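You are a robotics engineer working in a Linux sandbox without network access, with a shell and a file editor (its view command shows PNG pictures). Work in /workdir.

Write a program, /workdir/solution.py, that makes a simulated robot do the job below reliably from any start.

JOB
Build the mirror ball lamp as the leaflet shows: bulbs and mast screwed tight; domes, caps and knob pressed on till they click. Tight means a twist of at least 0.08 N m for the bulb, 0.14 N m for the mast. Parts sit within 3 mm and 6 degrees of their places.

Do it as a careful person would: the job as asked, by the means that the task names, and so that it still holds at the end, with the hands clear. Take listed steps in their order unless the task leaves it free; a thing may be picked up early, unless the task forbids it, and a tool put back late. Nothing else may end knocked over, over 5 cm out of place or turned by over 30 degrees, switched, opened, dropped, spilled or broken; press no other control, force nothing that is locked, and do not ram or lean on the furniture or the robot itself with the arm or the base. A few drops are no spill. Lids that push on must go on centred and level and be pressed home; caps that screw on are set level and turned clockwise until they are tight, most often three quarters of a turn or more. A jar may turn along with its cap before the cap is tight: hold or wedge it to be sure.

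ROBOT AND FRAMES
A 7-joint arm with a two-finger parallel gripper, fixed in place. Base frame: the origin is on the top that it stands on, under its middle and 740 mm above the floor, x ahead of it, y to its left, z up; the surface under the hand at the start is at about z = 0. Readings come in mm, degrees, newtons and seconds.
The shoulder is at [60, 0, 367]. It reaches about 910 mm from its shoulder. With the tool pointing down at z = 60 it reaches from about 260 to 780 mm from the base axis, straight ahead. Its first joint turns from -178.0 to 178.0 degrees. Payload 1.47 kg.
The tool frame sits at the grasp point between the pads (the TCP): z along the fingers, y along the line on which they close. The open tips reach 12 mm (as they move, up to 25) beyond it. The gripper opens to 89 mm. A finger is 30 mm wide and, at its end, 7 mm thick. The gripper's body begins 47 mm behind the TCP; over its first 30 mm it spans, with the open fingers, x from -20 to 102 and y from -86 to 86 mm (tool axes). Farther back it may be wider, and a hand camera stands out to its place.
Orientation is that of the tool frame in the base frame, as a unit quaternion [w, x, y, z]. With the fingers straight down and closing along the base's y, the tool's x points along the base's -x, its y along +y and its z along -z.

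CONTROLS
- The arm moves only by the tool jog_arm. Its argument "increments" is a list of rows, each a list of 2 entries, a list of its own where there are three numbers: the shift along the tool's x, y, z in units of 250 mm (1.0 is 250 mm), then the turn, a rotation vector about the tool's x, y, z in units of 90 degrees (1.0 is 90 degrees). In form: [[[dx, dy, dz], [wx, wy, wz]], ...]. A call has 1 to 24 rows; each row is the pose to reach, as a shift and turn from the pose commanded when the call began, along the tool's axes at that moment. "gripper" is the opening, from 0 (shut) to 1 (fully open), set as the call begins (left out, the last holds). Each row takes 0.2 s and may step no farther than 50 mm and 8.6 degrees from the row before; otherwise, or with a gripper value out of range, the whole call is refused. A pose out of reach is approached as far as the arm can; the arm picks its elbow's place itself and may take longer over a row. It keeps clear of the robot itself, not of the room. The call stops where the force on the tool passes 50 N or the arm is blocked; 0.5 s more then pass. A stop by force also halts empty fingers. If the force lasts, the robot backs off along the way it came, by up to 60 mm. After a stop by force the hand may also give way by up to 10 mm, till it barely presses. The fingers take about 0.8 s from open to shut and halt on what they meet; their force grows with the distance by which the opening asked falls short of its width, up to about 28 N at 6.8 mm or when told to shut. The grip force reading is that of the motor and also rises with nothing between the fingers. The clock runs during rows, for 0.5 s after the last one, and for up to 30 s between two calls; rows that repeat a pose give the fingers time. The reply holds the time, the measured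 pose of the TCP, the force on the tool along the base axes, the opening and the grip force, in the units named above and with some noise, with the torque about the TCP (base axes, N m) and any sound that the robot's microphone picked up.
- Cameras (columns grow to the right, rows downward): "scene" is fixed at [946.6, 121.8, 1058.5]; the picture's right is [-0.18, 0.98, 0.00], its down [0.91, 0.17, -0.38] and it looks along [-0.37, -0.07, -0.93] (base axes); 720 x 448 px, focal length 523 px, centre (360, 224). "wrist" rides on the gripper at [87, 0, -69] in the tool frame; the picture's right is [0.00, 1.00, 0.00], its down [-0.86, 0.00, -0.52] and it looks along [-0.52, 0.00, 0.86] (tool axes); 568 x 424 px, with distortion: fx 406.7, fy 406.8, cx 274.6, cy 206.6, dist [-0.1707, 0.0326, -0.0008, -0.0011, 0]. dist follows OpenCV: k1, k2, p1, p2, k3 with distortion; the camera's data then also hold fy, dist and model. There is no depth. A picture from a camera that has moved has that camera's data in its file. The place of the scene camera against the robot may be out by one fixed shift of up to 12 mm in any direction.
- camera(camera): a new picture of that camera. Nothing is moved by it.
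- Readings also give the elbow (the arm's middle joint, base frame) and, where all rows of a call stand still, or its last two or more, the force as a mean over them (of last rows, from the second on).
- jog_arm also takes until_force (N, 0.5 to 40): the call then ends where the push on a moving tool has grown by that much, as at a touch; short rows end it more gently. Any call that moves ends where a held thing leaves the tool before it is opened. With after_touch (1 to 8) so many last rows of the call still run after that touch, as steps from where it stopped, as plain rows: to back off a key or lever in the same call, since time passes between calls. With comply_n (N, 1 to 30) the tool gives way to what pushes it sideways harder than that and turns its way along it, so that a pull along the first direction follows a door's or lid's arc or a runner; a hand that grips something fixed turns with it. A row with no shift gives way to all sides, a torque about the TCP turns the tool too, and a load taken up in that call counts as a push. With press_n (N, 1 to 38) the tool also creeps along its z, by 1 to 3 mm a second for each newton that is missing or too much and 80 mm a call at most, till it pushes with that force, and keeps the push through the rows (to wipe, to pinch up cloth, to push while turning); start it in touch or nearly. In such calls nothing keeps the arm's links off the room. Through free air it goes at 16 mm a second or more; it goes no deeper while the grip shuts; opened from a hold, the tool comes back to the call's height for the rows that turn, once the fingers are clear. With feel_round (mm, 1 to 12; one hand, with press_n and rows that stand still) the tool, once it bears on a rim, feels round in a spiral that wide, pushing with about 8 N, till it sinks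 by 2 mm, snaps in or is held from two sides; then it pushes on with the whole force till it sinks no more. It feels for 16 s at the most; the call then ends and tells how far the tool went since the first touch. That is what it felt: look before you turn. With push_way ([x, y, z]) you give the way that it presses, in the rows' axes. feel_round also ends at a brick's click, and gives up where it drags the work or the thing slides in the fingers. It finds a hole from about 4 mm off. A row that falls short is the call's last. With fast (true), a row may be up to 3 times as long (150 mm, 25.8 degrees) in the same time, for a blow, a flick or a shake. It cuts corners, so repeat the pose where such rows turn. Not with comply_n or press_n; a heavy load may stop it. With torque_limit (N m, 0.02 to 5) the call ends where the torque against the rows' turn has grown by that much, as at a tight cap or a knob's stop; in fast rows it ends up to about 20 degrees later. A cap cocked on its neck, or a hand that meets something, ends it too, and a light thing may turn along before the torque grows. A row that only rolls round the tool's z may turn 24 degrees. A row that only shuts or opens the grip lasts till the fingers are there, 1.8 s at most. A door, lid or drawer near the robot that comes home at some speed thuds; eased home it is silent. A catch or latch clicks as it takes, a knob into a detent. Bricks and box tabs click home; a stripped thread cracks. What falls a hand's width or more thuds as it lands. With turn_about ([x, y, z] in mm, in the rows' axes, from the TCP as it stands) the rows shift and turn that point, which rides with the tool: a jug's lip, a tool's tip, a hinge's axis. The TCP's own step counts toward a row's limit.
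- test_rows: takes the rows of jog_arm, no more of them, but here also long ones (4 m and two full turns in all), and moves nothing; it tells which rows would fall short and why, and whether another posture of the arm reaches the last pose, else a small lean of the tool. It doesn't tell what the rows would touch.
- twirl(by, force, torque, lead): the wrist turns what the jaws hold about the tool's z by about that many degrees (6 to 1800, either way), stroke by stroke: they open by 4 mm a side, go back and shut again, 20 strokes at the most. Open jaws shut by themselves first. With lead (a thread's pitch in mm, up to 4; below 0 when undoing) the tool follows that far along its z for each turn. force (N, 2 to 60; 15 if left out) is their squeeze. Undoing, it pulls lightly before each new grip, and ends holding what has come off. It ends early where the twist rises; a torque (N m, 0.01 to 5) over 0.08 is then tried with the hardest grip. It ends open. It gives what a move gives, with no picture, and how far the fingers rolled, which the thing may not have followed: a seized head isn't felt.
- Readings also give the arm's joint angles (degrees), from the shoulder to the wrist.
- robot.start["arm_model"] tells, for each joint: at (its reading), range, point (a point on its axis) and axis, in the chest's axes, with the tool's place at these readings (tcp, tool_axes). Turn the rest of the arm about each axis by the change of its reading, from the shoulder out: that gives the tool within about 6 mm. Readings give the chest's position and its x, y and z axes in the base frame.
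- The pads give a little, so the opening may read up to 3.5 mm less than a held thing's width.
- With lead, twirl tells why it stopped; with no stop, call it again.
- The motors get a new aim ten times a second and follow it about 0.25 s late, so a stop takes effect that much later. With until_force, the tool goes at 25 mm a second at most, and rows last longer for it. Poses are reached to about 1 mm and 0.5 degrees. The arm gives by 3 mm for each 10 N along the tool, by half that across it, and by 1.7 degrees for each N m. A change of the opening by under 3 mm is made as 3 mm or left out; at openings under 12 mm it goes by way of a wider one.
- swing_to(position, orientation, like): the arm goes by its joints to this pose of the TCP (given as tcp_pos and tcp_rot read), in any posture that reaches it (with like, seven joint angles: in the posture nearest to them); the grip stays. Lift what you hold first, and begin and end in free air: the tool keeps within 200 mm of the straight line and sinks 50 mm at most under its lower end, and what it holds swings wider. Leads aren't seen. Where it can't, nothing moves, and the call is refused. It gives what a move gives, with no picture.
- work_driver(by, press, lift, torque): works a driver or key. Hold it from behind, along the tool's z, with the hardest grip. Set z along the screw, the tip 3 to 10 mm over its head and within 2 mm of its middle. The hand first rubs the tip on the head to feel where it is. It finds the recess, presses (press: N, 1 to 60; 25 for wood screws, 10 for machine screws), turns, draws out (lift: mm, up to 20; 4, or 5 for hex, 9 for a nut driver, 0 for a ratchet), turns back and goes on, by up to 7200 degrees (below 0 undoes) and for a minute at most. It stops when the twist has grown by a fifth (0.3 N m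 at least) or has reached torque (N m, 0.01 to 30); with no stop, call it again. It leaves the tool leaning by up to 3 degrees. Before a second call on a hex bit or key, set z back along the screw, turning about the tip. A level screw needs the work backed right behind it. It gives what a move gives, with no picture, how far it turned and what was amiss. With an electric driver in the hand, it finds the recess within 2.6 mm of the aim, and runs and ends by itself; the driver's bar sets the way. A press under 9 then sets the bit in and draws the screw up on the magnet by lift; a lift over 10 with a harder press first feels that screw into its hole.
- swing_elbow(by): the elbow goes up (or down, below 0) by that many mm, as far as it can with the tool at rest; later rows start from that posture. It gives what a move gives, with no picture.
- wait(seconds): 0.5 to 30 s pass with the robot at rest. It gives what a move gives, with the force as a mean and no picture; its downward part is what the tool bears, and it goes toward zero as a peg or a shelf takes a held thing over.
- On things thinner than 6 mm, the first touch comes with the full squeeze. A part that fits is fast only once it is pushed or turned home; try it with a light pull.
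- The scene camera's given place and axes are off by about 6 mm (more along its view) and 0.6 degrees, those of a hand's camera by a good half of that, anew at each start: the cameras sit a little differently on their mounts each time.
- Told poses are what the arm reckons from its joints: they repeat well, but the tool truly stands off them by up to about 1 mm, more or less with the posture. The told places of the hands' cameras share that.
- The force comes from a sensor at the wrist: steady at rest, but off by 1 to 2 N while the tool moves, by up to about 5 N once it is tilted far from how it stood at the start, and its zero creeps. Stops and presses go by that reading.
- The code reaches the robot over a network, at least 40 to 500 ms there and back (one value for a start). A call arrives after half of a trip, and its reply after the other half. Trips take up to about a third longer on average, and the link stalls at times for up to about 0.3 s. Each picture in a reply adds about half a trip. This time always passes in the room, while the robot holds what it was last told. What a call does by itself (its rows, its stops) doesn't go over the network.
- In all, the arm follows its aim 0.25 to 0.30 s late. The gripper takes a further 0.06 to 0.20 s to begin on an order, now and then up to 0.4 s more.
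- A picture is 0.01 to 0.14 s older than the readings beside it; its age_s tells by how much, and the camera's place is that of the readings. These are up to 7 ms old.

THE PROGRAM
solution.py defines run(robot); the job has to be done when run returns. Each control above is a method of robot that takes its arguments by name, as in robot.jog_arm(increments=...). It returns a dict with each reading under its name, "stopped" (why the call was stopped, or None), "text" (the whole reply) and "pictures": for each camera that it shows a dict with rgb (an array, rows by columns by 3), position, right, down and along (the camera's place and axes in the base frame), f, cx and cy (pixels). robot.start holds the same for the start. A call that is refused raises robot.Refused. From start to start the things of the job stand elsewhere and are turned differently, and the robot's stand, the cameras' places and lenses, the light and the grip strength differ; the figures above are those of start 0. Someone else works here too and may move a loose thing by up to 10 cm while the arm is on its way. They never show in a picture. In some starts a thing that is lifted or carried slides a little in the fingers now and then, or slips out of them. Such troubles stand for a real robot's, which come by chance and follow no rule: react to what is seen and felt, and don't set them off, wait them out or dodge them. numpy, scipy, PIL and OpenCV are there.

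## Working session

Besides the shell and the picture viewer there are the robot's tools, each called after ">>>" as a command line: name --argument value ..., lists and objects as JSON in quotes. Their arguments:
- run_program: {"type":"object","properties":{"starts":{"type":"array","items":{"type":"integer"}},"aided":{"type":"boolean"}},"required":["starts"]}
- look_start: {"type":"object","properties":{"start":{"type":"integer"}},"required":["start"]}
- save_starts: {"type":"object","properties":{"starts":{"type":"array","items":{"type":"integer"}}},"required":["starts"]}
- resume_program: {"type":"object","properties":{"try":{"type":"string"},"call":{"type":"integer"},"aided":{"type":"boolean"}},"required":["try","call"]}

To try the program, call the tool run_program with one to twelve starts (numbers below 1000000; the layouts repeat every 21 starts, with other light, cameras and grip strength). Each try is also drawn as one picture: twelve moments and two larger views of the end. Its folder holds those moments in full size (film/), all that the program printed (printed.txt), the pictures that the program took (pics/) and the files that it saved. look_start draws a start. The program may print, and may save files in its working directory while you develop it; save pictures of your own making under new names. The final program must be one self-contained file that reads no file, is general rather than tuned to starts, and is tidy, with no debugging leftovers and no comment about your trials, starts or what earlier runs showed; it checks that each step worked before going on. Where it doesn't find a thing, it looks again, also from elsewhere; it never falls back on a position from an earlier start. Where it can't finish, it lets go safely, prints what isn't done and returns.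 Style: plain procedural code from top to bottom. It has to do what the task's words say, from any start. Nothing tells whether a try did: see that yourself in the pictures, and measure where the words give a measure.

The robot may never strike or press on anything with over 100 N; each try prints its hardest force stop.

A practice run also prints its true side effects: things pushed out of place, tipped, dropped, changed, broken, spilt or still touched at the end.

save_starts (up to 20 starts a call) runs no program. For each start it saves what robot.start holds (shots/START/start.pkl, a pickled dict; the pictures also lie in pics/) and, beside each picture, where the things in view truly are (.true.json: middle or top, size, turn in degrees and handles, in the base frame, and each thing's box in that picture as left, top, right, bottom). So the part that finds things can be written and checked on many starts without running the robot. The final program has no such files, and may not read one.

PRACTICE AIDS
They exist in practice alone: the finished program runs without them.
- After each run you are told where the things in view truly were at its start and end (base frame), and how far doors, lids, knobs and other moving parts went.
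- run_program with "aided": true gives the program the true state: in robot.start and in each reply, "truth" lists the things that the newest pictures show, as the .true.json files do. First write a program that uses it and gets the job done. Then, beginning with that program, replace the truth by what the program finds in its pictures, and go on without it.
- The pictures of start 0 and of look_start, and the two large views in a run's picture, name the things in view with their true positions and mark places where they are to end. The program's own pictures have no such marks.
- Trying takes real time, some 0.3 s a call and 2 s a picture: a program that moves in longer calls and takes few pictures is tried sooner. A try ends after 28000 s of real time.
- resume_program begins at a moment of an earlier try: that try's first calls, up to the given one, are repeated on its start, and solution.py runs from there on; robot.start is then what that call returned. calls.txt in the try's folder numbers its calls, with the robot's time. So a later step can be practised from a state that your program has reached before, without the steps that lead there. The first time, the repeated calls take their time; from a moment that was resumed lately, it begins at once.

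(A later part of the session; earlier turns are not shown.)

>>> run_program --starts '[255,256,257,258,259,260,261,262,263,264,265,266]'

```text
start 255: the program ran to its end; ended at 1715 s after 883 calls; force stops 0; side effects: none; picture: runs/054_start255/film.png
truly, at the start (base frame, mm): lamp base middle [317.0, -370.0, 33.0], turned 86.0 degrees; reflector middle [508.0, -655.0, 8.0], turned 147.0 degrees; reflector middle [421.0, -720.0, 8.0], turned 177.0 degrees; reflector middle [394.0, -528.0, 8.0], turned 5.0 degrees; reflector middle [420.0, -651.0, 8.0], turned 162.0 degrees; fuse middle [475.0, -235.0, 21.0], turned 90.0 degrees; collar middle [362.0, 26.0, 7.0], turned -166.0 degrees; mirror ball middle [206.0, -10.0, 45.0], turned 16.0 degrees; bulb middle [505.0, -533.0, 13.0], turned 60.0 degrees; red dome middle [225.0, -562.0, 38.0], turned 97.0 degrees; bulb middle [165.0, -455.0, 13.0], turned -40.0 degrees; yellow dome middle [187.0, -198.0, 25.0], turned -27.0 degrees; bulb middle [497.0, -78.0, 13.0], turned -3.0 degrees; green dome middle [332.0, -629.0, 25.0], turned 42.0 degrees; bulb middle [332.0, -215.0, 13.0], turned -10.0 degrees; blue dome middle [324.0, -533.0, 38.0], turned 90.0 degrees
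truly, at the end (base frame, mm): lamp base middle [317.0, -370.0, 33.0], turned 86.0 degrees; mirror ball middle [316.0, -370.0, 150.0], turned 34.0 degrees; red dome middle [367.0, -444.0, 78.0], turned 138.0 degrees; yellow dome middle [377.0, -304.0, 78.0], turned 27.0 degrees; green dome middle [267.0, -296.0, 78.0], turned -134.0 degrees; blue dome middle [257.0, -436.0, 78.0], turned 69.0 degrees; fuse cap middle [249.0, -365.0, 62.0], turned 78.0 degrees; speed knob middle [385.0, -375.0, 53.0], turned 72.0 degrees; tip cap middle [317.0, -370.0, 205.0], turned 153.0 degrees; leaflet middle [16.0, -446.0, 133.0], turned 91.0 degrees; bulb rack middle [475.0, -352.0, 9.0], turned 90.0 degrees
top cap: the fingers did not close on the top cap
The lamp is built.

start 256: the program ran to its end; ended at 1756 s after 907 calls; force stops 0; side effects: none; picture: runs/054_start256/film.png
truly, at the start (base frame, mm): lamp base middle [456.0, 80.0, 33.0], turned 150.0 degrees; reflector middle [409.0, -203.0, 8.0], turned 40.0 degrees; reflector middle [337.0, -268.0, 8.0], turned 39.0 degrees; reflector middle [392.0, -300.0, 8.0], turned -29.0 degrees; reflector middle [236.0, -355.0, 8.0], turned -155.0 degrees; fuse middle [665.0, -7.0, 21.0], turned 45.0 degrees; collar middle [752.0, 60.0, 7.0], turned 141.0 degrees; mirror ball middle [620.0, 191.0, 45.0], turned -130.0 degrees; bulb middle [265.0, -133.0, 13.0], turned 41.0 degrees; bulb middle [723.0, -27.0, 13.0], turned -52.0 degrees; yellow dome middle [739.0, 304.0, 25.0], turned -104.0 degrees; bulb middle [669.0, 113.0, 13.0], turned 35.0 degrees; green dome middle [210.0, -64.0, 38.0], turned 43.0 degrees; bulb middle [590.0, -189.0, 11.0], turned -45.0 degrees; blue dome middle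 [356.0, -71.0, 38.0], turned 21.0 degrees; fuse cap middle [868.0, 198.0, 14.0], turned -116.0 degrees
truly, at the end (base frame, mm): lamp base middle [456.0, 79.0, 33.0], turned 150.0 degrees; mirror ball middle [456.0, 79.0, 150.0], turned -174.0 degrees; red dome middle [544.0, 91.0, 78.0], turned 102.0 degrees; yellow dome middle [422.0, 161.0, 78.0], turned 105.0 degrees; green dome middle [368.0, 66.0, 78.0], turned 1.0 degrees; blue dome middle [489.0, -4.0, 78.0], turned 21.0 degrees; fuse cap middle [422.0, 20.0, 62.0], turned 124.0 degrees; speed knob middle [490.0, 138.0, 53.0], turned -164.0 degrees; tip cap middle [456.0, 79.0, 205.0], turned -168.0 degrees; leaflet middle [268.0, 282.0, 133.0], turned 47.0 degrees
bulb: the bulb does not go on
collar: the fingers did not close on the collar
The lamp is built.

start 257: the program ran to its end; ended at 1696 s after 839 calls; force stops 0; side effects: none; picture: runs/054_start257/film.png
truly, at the start (base frame, mm): lamp base middle [460.0, 177.0, 33.0], turned 45.0 degrees; reflector middle [416.0, -124.0, 8.0], turned 109.0 degrees; reflector middle [253.0, -108.0, 8.0], turned -17.0 degrees; reflector middle [261.0, -23.0, 8.0], turned 139.0 degrees; reflector middle [332.0, -44.0, 8.0], turned 54.0 degrees; fuse middle [680.0, 116.0, 21.0], turned 45.0 degrees; collar middle [609.0, 462.0, 7.0], turned 53.0 degrees; mirror ball middle [772.0, 381.0, 45.0], turned 57.0 degrees; bulb middle [216.0, -159.0, 13.0], turned -126.0 degrees; bulb middle [455.0, -19.0, 13.0], turned -32.0 degrees; yellow dome middle [561.0, 368.0, 25.0], turned -148.0 degrees; bulb middle [699.0, 203.0, 13.0], turned 116.0 degrees; green dome middle [335.0, 54.0, 25.0], turned -136.0 degrees; bulb middle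 [635.0, 295.0, 13.0], turned 35.0 degrees; blue dome middle [335.0, -240.0, 25.0], turned 44.0 degrees; fuse cap middle [824.0, 234.0, 14.0], turned -87.0 degrees
truly, at the end (base frame, mm): lamp base middle [459.0, 177.0, 33.0], turned 45.0 degrees; mirror ball middle [459.0, 177.0, 150.0], turned -174.0 degrees; red dome middle [449.0, 89.0, 78.0], turned -47.0 degrees; yellow dome middle [548.0, 188.0, 78.0], turned -75.0 degrees; green dome middle [470.0, 266.0, 78.0], turned 105.0 degrees; blue dome middle [371.0, 167.0, 78.0], turned 77.0 degrees; fuse cap middle [411.0, 225.0, 62.0], turned -178.0 degrees; speed knob middle [507.0, 129.0, 53.0], turned 65.0 degrees; mast middle [459.0, 177.0, 128.0], turned -47.0 degrees; tip cap middle [459.0, 177.0, 205.0], turned -132.0 degrees; leaflet middle [283.0, 411.0, 133.0], turned 44.0 degrees; bulb rack middle [598.0, 34.0, 9.0], turned 45.0 degrees
bulb: the fingers met something on their way to the part
The lamp is built.

start 258: the program ran to its end; ended at 1492 s after 808 calls; force stops 0; side effects: none; picture: runs/054_start258/film.png
truly, at the start (base frame, mm): lamp base middle [460.0, 177.0, 33.0], turned 45.0 degrees; reflector middle [417.0, -98.0, 8.0], turned 104.0 degrees; reflector middle [474.0, -140.0, 8.0], turned -12.0 degrees; reflector middle [380.0, -193.0, 8.0], turned 22.0 degrees; fuse middle [651.0, 143.0, 21.0], turned 47.0 degrees; collar middle [639.0, 21.0, 7.0], turned -34.0 degrees; mirror ball middle [533.0, 360.0, 45.0], turned -5.0 degrees; bulb middle [412.0, 25.0, 13.0], turned 59.0 degrees; red dome middle [245.0, 91.0, 25.0], turned 19.0 degrees; bulb middle [315.0, 221.0, 13.0], turned 42.0 degrees; yellow dome middle [787.0, 234.0, 25.0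], turned 93.0 degrees; bulb middle [362.0, -54.0, 13.0], turned 157.0 degrees; green dome middle [263.0, -35.0, 38.0], turned 72.0 degrees; blue dome middle [323.0, 34.0, 25.0], turned 2.0 degrees; fuse cap middle [820.0, 348.0, 14.0], turned 129.0 degrees; speed knob middle [632.0, 376.0, 10.0], turned -48.0 degrees
truly, at the end (base frame, mm): lamp base middle [459.0, 177.0, 33.0], turned 45.0 degrees; mirror ball middle [459.0, 177.0, 150.0], turned -19.0 degrees; red dome middle [448.0, 89.0, 78.0], turned -102.0 degrees; yellow dome middle [547.0, 188.0, 78.0], turned -48.0 degrees; green dome middle [469.0, 266.0, 78.0], turned 73.0 degrees; blue dome middle [370.0, 166.0, 78.0], turned 74.0 degrees; fuse cap middle [411.0, 225.0, 62.0], turned -125.0 degrees; speed knob middle [507.0, 129.0, 53.0], turned -77.0 degrees; tip cap middle [459.0, 177.0, 205.0], turned 53.0 degrees; bulb rack middle [572.0, 57.0, 9.0], turned 47.0 degrees; leaflet middle [312.0, 417.0, 133.0], turned 42.0 degrees
red dome: the red dome is not where it was
The lamp is built.

start 259: the program ran to its end; ended at 1858 s after 953 calls; force stops 0; side effects: none; picture: runs/054_start259/film.png
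truly, at the start (base frame, mm): lamp base middle [522.0, 72.0, 33.0], turned -35.0 degrees; reflector middle [490.0, -206.0, 8.0], turned 46.0 degrees; reflector middle [542.0, -244.0, 8.0], turned -87.0 degrees; reflector middle [419.0, -159.0, 8.0], turned 136.0 degrees; reflector middle [478.0, -284.0, 8.0], turned 170.0 degrees; fuse middle [735.0, -7.0, 21.0], turned 45.0 degrees; collar middle [698.0, 306.0, 7.0], turned -151.0 degrees; mirror ball middle [660.0, 203.0, 45.0], turned 44.0 degrees; bulb middle [399.0, -68.0, 13.0], turned 5.0 degrees; red dome middle [339.0, 6.0, 25.0], turned -120.0 degrees; bulb middle [624.0, -211.0, 13.0], turned -60.0 degrees; yellow dome middle [555.0, 360.0, 25.0], turned -105.0 degrees; bulb middle [630.0, -41.0, 13.0], turned -135.0 degrees; green dome middle [352.0, -295.0, 25.0], turned 100.0 degrees; bulb middle [739.0, 61.0, 13.0], turned -65.0 degrees; blue dome middle [270.0, -75.0, 25.0], turned -143.0 degrees
truly, at the end (base frame, mm): lamp base middle [522.0, 73.0, 33.0], turned -35.0 degrees; mirror ball middle [522.0, 73.0, 150.0], turned 70.0 degrees; red dome middle [433.0, 67.0, 78.0], turned -79.0 degrees; yellow dome middle [548.0, -12.0, 78.0], turned -85.0 degrees; green dome middle [611.0, 78.0, 78.0], turned -50.0 degrees; blue dome middle [496.0, 158.0, 78.0], turned 78.0 degrees; fuse cap middle [561.0, 129.0, 62.0], turned -72.0 degrees; speed knob middle [483.0, 17.0, 53.0], turned 145.0 degrees; tip cap middle [522.0, 73.0, 205.0], turned 8.0 degrees; leaflet middle [296.0, 217.0, 133.0], turned 42.0 degrees
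bulb: the fingers did not close on the bulb
bulb: the bulb lies otherwise than it seemed
bulb: the bulb lies otherwise than it seemed
collar: the collar slipped out of the fingers
The lamp is built.

start 260: the program ran to its end; ended at 1619 s after 904 calls; force stops 0; side effects: none; picture: runs/054_start260/film.png
truly, at the start (base frame, mm): lamp base middle [495.0, 141.0, 33.0], turned 45.0 degrees; reflector middle [447.0, -124.0, 8.0], turned -137.0 degrees; reflector middle [324.0, -95.0, 8.0], turned -48.0 degrees; reflector middle [376.0, -161.0, 8.0], turned -179.0 degrees; reflector middle [299.0, 100.0, 8.0], turned -71.0 degrees; collar middle [716.0, 368.0, 7.0], turned 24.0 degrees; mirror ball middle [813.0, 333.0, 45.0], turned 69.0 degrees; bulb middle [714.0, 36.0, 13.0], turned -89.0 degrees; red dome middle [350.0, 231.0, 25.0], turned 43.0 degrees; bulb middle [336.0, -230.0, 13.0], turned 113.0 degrees; yellow dome middle [627.0, 459.0, 25.0], turned -180.0 degrees; bulb middle [621.0, -41.0, 13.0], turned 156.0 degrees; green dome middle [245.0, -50.0, 38.0], turned 29.0 degrees; bulb middle [671.0, 304.0, 13.0], turned 32.0 degrees; blue dome middle [390.0, -46.0, 25.0], turned -63.0 degrees; fuse cap middle [737.0, 186.0, 14.0], turned 96.0 degrees
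truly, at the end (base frame, mm): lamp base middle [494.0, 141.0, 33.0], turned 45.0 degrees; collar middle [495.0, 141.0, 99.0], turned 171.0 degrees; mirror ball middle [494.0, 141.0, 150.0], turned -21.0 degrees; red dome middle [484.0, 52.0, 78.0], turned -61.0 degrees; yellow dome middle [583.0, 151.0, 78.0], turned -76.0 degrees; green dome middle [505.0, 229.0, 78.0], turned 44.0 degrees; blue dome middle [406.0, 130.0, 78.0], turned 71.0 degrees; fuse cap middle [446.0, 189.0, 62.0], turned -179.0 degrees; speed knob middle [542.0, 92.0, 53.0], turned -16.0 degrees; mast middle [494.0, 141.0, 128.0], turned -40.0 degrees; tip cap middle [494.0, 141.0, 205.0], turned 46.0 degrees; leaflet middle [325.0, 419.0, 133.0], turned 44.0 degrees; bulb rack middle [619.0, 35.0, 9.0], turned 42.0 degrees
bulb: the fingers did not close on the bulb
The lamp is built.

start 261: the program ran to its end; ended at 1907 s after 927 calls; force stops 0; side effects: none; picture: runs/054_start261/film.png
truly, at the start (base frame, mm): lamp base middle [460.0, 106.0, 33.0], turned 45.0 degrees; reflector middle [442.0, -227.0, 8.0], turned -85.0 degrees; reflector middle [384.0, -278.0, 8.0], turned -62.0 degrees; reflector middle [190.0, -194.0, 8.0], turned 35.0 degrees; reflector middle [245.0, 76.0, 8.0], turned -174.0 degrees; fuse middle [676.0, 121.0, 21.0], turned 49.0 degrees; collar middle [806.0, 205.0, 7.0], turned 67.0 degrees; mirror ball middle [646.0, 443.0, 45.0], turned 43.0 degrees; bulb middle [335.0, -241.0, 13.0], turned 134.0 degrees; red dome middle [286.0, -4.0, 25.0], turned -58.0 degrees; bulb middle [701.0, 18.0, 13.0], turned 111.0 degrees; yellow dome middle [494.0, 302.0, 25.0], turned 178.0 degrees; bulb middle [755.0, 152.0, 13.0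], turned 152.0 degrees; green dome middle [258.0, -130.0, 25.0], turned 47.0 degrees; bulb middle [496.0, -174.0, 13.0], turned -21.0 degrees; blue dome middle [407.0, -141.0, 25.0], turned 136.0 degrees
truly, at the end (base frame, mm): lamp base middle [459.0, 106.0, 33.0], turned 45.0 degrees; mirror ball middle [460.0, 106.0, 150.0], turned 7.0 degrees; red dome middle [449.0, 17.0, 78.0], turned -14.0 degrees; yellow dome middle [548.0, 116.0, 78.0], turned -60.0 degrees; green dome middle [470.0, 194.0, 78.0], turned 89.0 degrees; blue dome middle [371.0, 95.0, 78.0], turned 62.0 degrees; fuse cap middle [411.0, 154.0, 62.0], turned -144.0 degrees; speed knob middle [507.0, 57.0, 53.0], turned -71.0 degrees; tip cap middle [459.0, 106.0, 205.0], turned 51.0 degrees; leaflet middle [282.0, 368.0, 133.0], turned 51.0 degrees; bulb rack middle [599.0, 32.0, 9.0], turned 49.0 degrees
reflector: the fingers did not close on the reflector
ball: the ball slipped out of the fingers
The lamp is built.

start 262: the program ran to its end; ended at 2209 s after 1101 calls; force stops 0; side effects: none; picture: runs/054_start262/film.png
truly, at the start (base frame, mm): lamp base middle [318.0, -389.0, 33.0], turned -45.0 degrees; reflector middle [40.0, -400.0, 8.0], turned 82.0 degrees; reflector middle [110.0, -211.0, 8.0], turned 3.0 degrees; reflector middle [62.0, -281.0, 8.0], turned 120.0 degrees; reflector middle [-2.0, -327.0, 8.0], turned -101.0 degrees; fuse middle [276.0, -594.0, 21.0], turned -45.0 degrees; collar middle [186.0, -598.0, 7.0], turned 44.0 degrees; mirror ball middle [519.0, -438.0, 45.0], turned 151.0 degrees; bulb middle [286.0, -548.0, 13.0], turned 44.0 degrees; red dome middle [283.0, -196.0, 25.0], turned 113.0 degrees; bulb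 middle [73.0, -470.0, 13.0], turned -150.0 degrees; yellow dome middle [489.0, -556.0, 25.0], turned -141.0 degrees; bulb middle [146.0, -342.0, 13.0], turned -148.0 degrees; green dome middle [-83.0, -262.0, 25.0], turned 93.0 degrees; bulb middle [383.0, -579.0, 13.0], turned 79.0 degrees; blue dome middle [181.0, -126.0, 25.0], turned 93.0 degrees
truly, at the end (base frame, mm): lamp base middle [316.0, -386.0, 33.0], turned -46.0 degrees; collar middle [316.0, -386.0, 99.0], turned 10.0 degrees; mirror ball middle [317.0, -386.0, 150.0], turned -175.0 degrees; red dome middle [228.0, -374.0, 78.0], turned -135.0 degrees; yellow dome middle [326.0, -475.0, 78.0], turned -150.0 degrees; green dome middle [405.0, -398.0, 78.0], turned 112.0 degrees; blue dome middle [307.0, -298.0, 78.0], turned 9.0 degrees; fuse cap middle [365.0, -339.0, 62.0], turned -75.0 degrees; speed knob middle [268.0, -434.0, 53.0], turned 131.0 degrees; mast middle [316.0, -386.0, 128.0], turned -137.0 degrees; tip cap middle [316.0, -386.0, 205.0], turned -10.0 degrees; bulb rack middle [194.0, -512.0, 9.0], turned -45.0 degrees; leaflet middle [525.0, -192.0, 133.0], turned -48.0 degrees
reflector: the fingers did not close on the reflector
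bulb: the bulb does not go on
The lamp is built.

start 263: the program ran to its end; ended at 1674 s after 906 calls; force stops 0; side effects: none; picture: runs/054_start263/film.png
truly, at the start (base frame, mm): lamp base middle [530.0, -35.0, 33.0], turned 135.0 degrees; reflector middle [839.0, -123.0, 8.0], turned 83.0 degrees; reflector middle [781.0, -59.0, 8.0], turned 139.0 degrees; reflector middle [806.0, -315.0, 8.0], turned -179.0 degrees; reflector middle [868.0, -58.0, 8.0], turned 44.0 degrees; fuse middle [573.0, 170.0, 21.0], turned 135.0 degrees; collar middle [542.0, 218.0, 7.0], turned 38.0 degrees; mirror ball middle [435.0, 240.0, 45.0], turned -115.0 degrees; bulb middle [474.0, -173.0, 13.0], turned 8.0 degrees; red dome middle [587.0, -215.0, 25.0], turned -146.0 degrees; bulb middle [693.0, -97.0, 13.0], turned -8.0 degrees; yellow dome middle [258.0, 30.0, 25.0], turned 145.0 degrees; bulb middle [480.0, 142.0, 13.0], turned -44.0 degrees; green dome middle [635.0, -316.0, 38.0], turned 136.0 degrees; bulb middle [648.0, 204.0, 13.0], turned 3.0 degrees; blue dome middle [731.0, -171.0, 25.0], turned 130.0 degrees
truly, at the end (base frame, mm): lamp base middle [530.0, -35.0, 33.0], turned 135.0 degrees; mirror ball middle [530.0, -35.0, 150.0], turned -130.0 degrees; red dome middle [618.0, -46.0, 78.0], turned 74.0 degrees; yellow dome middle [520.0, 53.0, 78.0], turned 73.0 degrees; green dome middle [442.0, -24.0, 78.0], turned -149.0 degrees; blue dome middle [540.0, -124.0, 78.0], turned 43.0 degrees; fuse cap middle [482.0, -83.0, 62.0], turned 118.0 degrees; speed knob middle [578.0, 12.0, 52.0], turned -2.0 degrees; tip cap middle [530.0, -35.0, 205.0], turned -41.0 degrees; leaflet middle [350.0, -303.0, 133.0],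 turned 128.0 degrees; bulb rack middle [655.0, 87.0, 9.0], turned 135.0 degrees
The lamp is built.

start 264: the program ran to its end; ended at 1563 s after 813 calls; force stops 0; side effects: none; picture: runs/054_start264/film.png
truly, at the start (base frame, mm): lamp base middle [413.0, 162.0, 33.0], turned 46.0 degrees; reflector middle [200.0, -174.0, 8.0], turned -77.0 degrees; reflector middle [400.0, -41.0, 8.0], turned -48.0 degrees; reflector middle [283.0, -120.0, 8.0], turned 159.0 degrees; reflector middle [355.0, -94.0, 8.0], turned -139.0 degrees; fuse middle [629.0, 99.0, 21.0], turned 45.0 degrees; collar middle [623.0, 250.0, 7.0], turned 162.0 degrees; mirror ball middle [513.0, 337.0, 45.0], turned 69.0 degrees; bulb middle [673.0, 198.0, 13.0], turned 28.0 degrees; red dome middle [288.0, -230.0, 25.0], turned -136.0 degrees; bulb middle [459.0, 0.0, 13.0], turned -26.0 degrees; yellow dome middle [524.0, 486.0, 25.0], turned -174.0 degrees; bulb middle [419.0, -145.0, 13.0], turned -127.0 degrees; bulb middle [745.0, 102.0, 11.0], turned -58.0 degrees; blue dome middle [329.0, -5.0, 25.0], turned 132.0 degrees; fuse cap middle [761.0, 181.0, 14.0], turned -165.0 degrees
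truly, at the end (base frame, mm): lamp base middle [413.0, 162.0, 33.0], turned 46.0 degrees; mirror ball middle [413.0, 161.0, 150.0], turned 25.0 degrees; red dome middle [403.0, 73.0, 78.0], turned -15.0 degrees; yellow dome middle [501.0, 173.0, 78.0], turned -74.0 degrees; green dome middle [423.0, 250.0, 78.0], turned -64.0 degrees; blue dome middle [325.0, 150.0, 78.0], turned 75.0 degrees; fuse cap middle [365.0, 209.0, 62.0], turned -74.0 degrees; speed knob middle [462.0, 114.0, 53.0], turned 39.0 degrees; tip cap middle [413.0, 162.0, 205.0], turned -149.0 degrees; leaflet middle [242.0, 313.0, 133.0], turned 52.0 degrees
The lamp is built.

start 265: the program ran to its end; ended at 2286 s after 1019 calls; force stops 0; side effects: none; picture: runs/054_start265/film.png
truly, at the start (base frame, mm): lamp base middle [424.0, 141.0, 33.0], turned 45.0 degrees; reflector middle [286.0, -245.0, 8.0], turned -50.0 degrees; reflector middle [577.0, -41.0, 8.0], turned -51.0 degrees; reflector middle [391.0, -93.0, 8.0], turned -157.0 degrees; fuse middle [629.0, 99.0, 21.0], turned 45.0 degrees; collar middle [744.0, 289.0, 7.0], turned 100.0 degrees; mirror ball middle [730.0, 176.0, 45.0], turned -56.0 degrees; bulb middle [479.0, 26.0, 13.0], turned 158.0 degrees; red dome middle [246.0, 66.0, 25.0], turned -157.0 degrees; bulb middle [571.0, 114.0, 13.0], turned 111.0 degrees; yellow dome middle [613.0, 298.0, 25.0], turned 160.0 degrees; bulb middle [529.0, 69.0, 13.0], turned 112.0 degrees; green dome middle [435.0, -169.0, 25.0], turned -154.0 degrees; bulb middle [566.0, 228.0, 13.0], turned 15.0 degrees; blue dome middle [197.0, -227.0, 25.0], turned 25.0 degrees; fuse cap middle [668.0, 423.0, 14.0], turned 153.0 degrees
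truly, at the end (base frame, mm): lamp base middle [424.0, 141.0, 33.0], turned 45.0 degrees; mirror ball middle [424.0, 141.0, 150.0], turned -121.0 degrees; red dome middle [413.0, 53.0, 78.0], turned -52.0 degrees; yellow dome middle [512.0, 152.0, 78.0], turned -46.0 degrees; green dome middle [435.0, 230.0, 78.0], turned 99.0 degrees; blue dome middle [335.0, 131.0, 78.0], turned 111.0 degrees; fuse cap middle [376.0, 190.0, 62.0], turned 81.0 degrees; speed knob middle [472.0, 93.0, 53.0], turned -72.0 degrees; mast middle [424.0, 141.0, 128.0], turned -41.0 degrees; tip cap middle [424.0, 141.0, 205.0], turned -91.0 degrees; bulb rack middle [549.0, 15.0, 9.0], turned 45.0 degrees; leaflet middle [252.0, 334.0, 133.0], turned 60.0 degrees
bulb: the bulb is not where it was
bulb: the fingers met something on their way to the part
bulb: the fingers met something on their way to the part
bulb: the bulb lies otherwise than it seemed
bulb: the bulb lies otherwise than it seemed
blue dome: the blue dome is not where it was
red dome: a move was stopped: stopped in row 10: the force on the tool changed by as much as was asked; the commanded pose now lies on the row's line, as far along as the tool got
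The lamp is built.

start 266: the program ran to its end; ended at 1701 s after 873 calls; force stops 0; side effects: none; picture: runs/054_start266/film.png
truly, at the start (base frame, mm): lamp base middle [468.0, 204.0, 33.0], turned 135.0 degrees; reflector middle [410.0, 33.0, 8.0], turned -149.0 degrees; reflector middle [350.0, -21.0, 8.0], turned 26.0 degrees; reflector middle [387.0, -182.0, 8.0], turned -93.0 degrees; reflector middle [324.0, -110.0, 8.0], turned -49.0 degrees; fuse middle [671.0, 138.0, 21.0], turned 46.0 degrees; collar middle [809.0, 291.0, 7.0], turned -27.0 degrees; mirror ball middle [798.0, 413.0, 45.0], turned -55.0 degrees; bulb middle [208.0, -131.0, 13.0], turned 46.0 degrees; red dome middle [423.0, -70.0, 25.0], turned -152.0 degrees; bulb middle [247.0, -216.0, 13.0], turned -118.0 degrees; yellow dome middle [688.0, 234.0, 25.0], turned -57.0 degrees; bulb middle [480.0, -141.0, 13.0], turned -36.0 degrees; green dome middle [234.0, -43.0, 38.0], turned 11.0 degrees; bulb middle [723.0, 99.0, 13.0], turned 152.0 degrees; blue dome middle [305.0, 132.0, 25.0], turned -143.0 degrees
truly, at the end (base frame, mm): lamp base middle [467.0, 204.0, 33.0], turned 135.0 degrees; mirror ball middle [467.0, 204.0, 150.0], turned -116.0 degrees; red dome middle [556.0, 193.0, 78.0], turned -61.0 degrees; yellow dome middle [457.0, 292.0, 78.0], turned 75.0 degrees; green dome middle [379.0, 215.0, 78.0], turned 130.0 degrees; blue dome middle [478.0, 116.0, 78.0], turned -46.0 degrees; fuse cap middle [419.0, 156.0, 62.0], turned -75.0 degrees; speed knob middle [516.0, 252.0, 53.0], turned -71.0 degrees; mast middle [467.0, 204.0, 128.0], turned -43.0 degrees; tip cap middle [467.0, 204.0, 205.0], turned 154.0 degrees; leaflet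 middle [211.0, 398.0, 133.0], turned 37.0 degrees; bulb rack middle [589.0, 54.0, 9.0], turned 46.0 degrees
The lamp is built.
```

```bash
cd /workdir; python3 - <<'E'
import cv2,glob,numpy as np,os
tiles=[]
for d in sorted(glob.glob('runs/054_start*')):
    fs=sorted(glob.glob(d+'/pics/*_wrist.png'),key=lambda f:int(os.path.basename(f).split('_')[0]))
    im=cv2.resize(cv2.imread(fs[-1]),(340,254),interpolation=cv2.INTER_AREA)
    cv2.putText(im,d[-3:],(4,16),0,0.6,(0,255,255),2); tiles.append(im)
cv2.imwrite('tmp/o.png',np.vstack([np.hstack(tiles[i:i+4]) for i in (0,4,8)]))
E
cmp solution.py bak/final_054.py && cmp solution.py runs/054_start266/solution.py && echo same; grep -n -i -E "open\(|pickle|dbg|truth|start [0-9]|trial|todo" solution.py; grep -n "^import\|^from" solution.py
```

```text
same
7:import functools
8:import itertools
9:import math
11:import cv2
12:import numpy as np
13:from scipy.sparse.csgraph import dijkstra
14:from scipy.spatial import ConvexHull
15:from scipy.spatial.transform import Rotation
```

View /workdir/tmp/o.png

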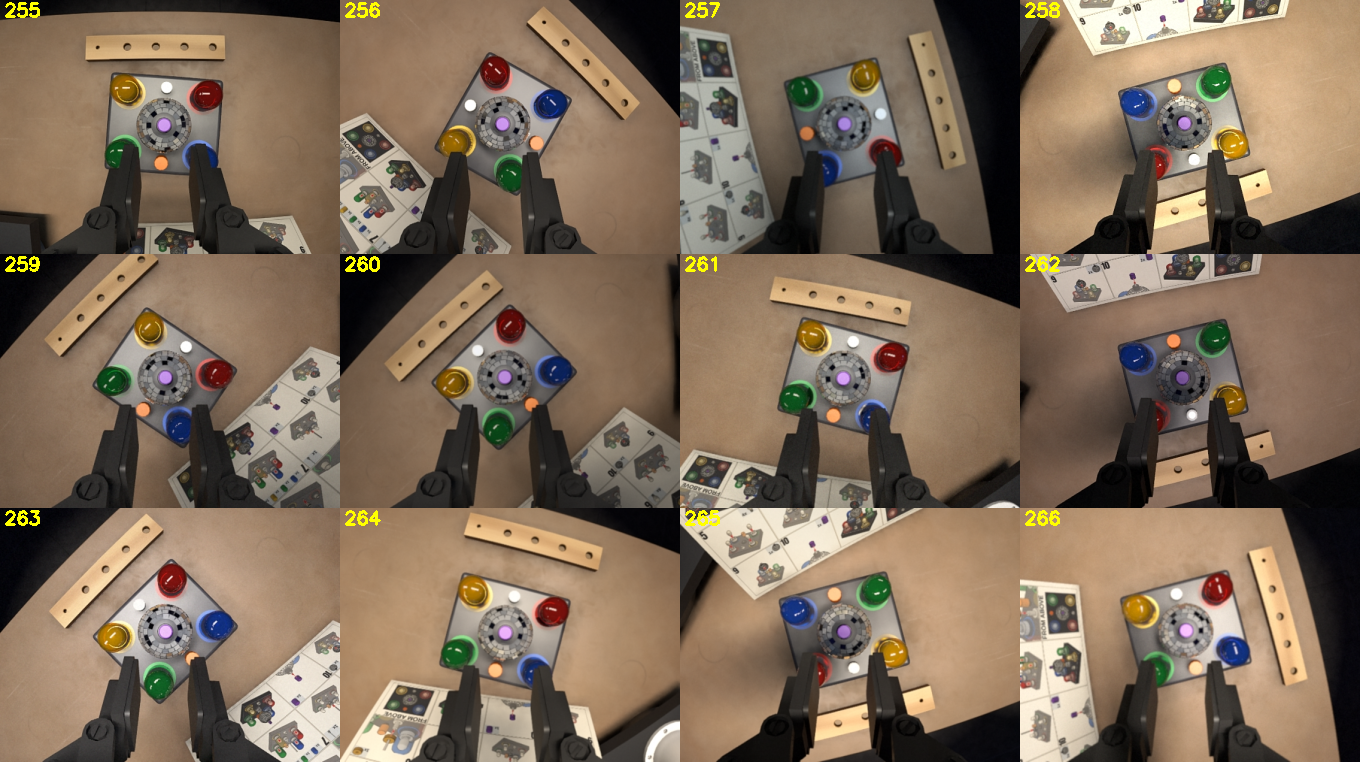

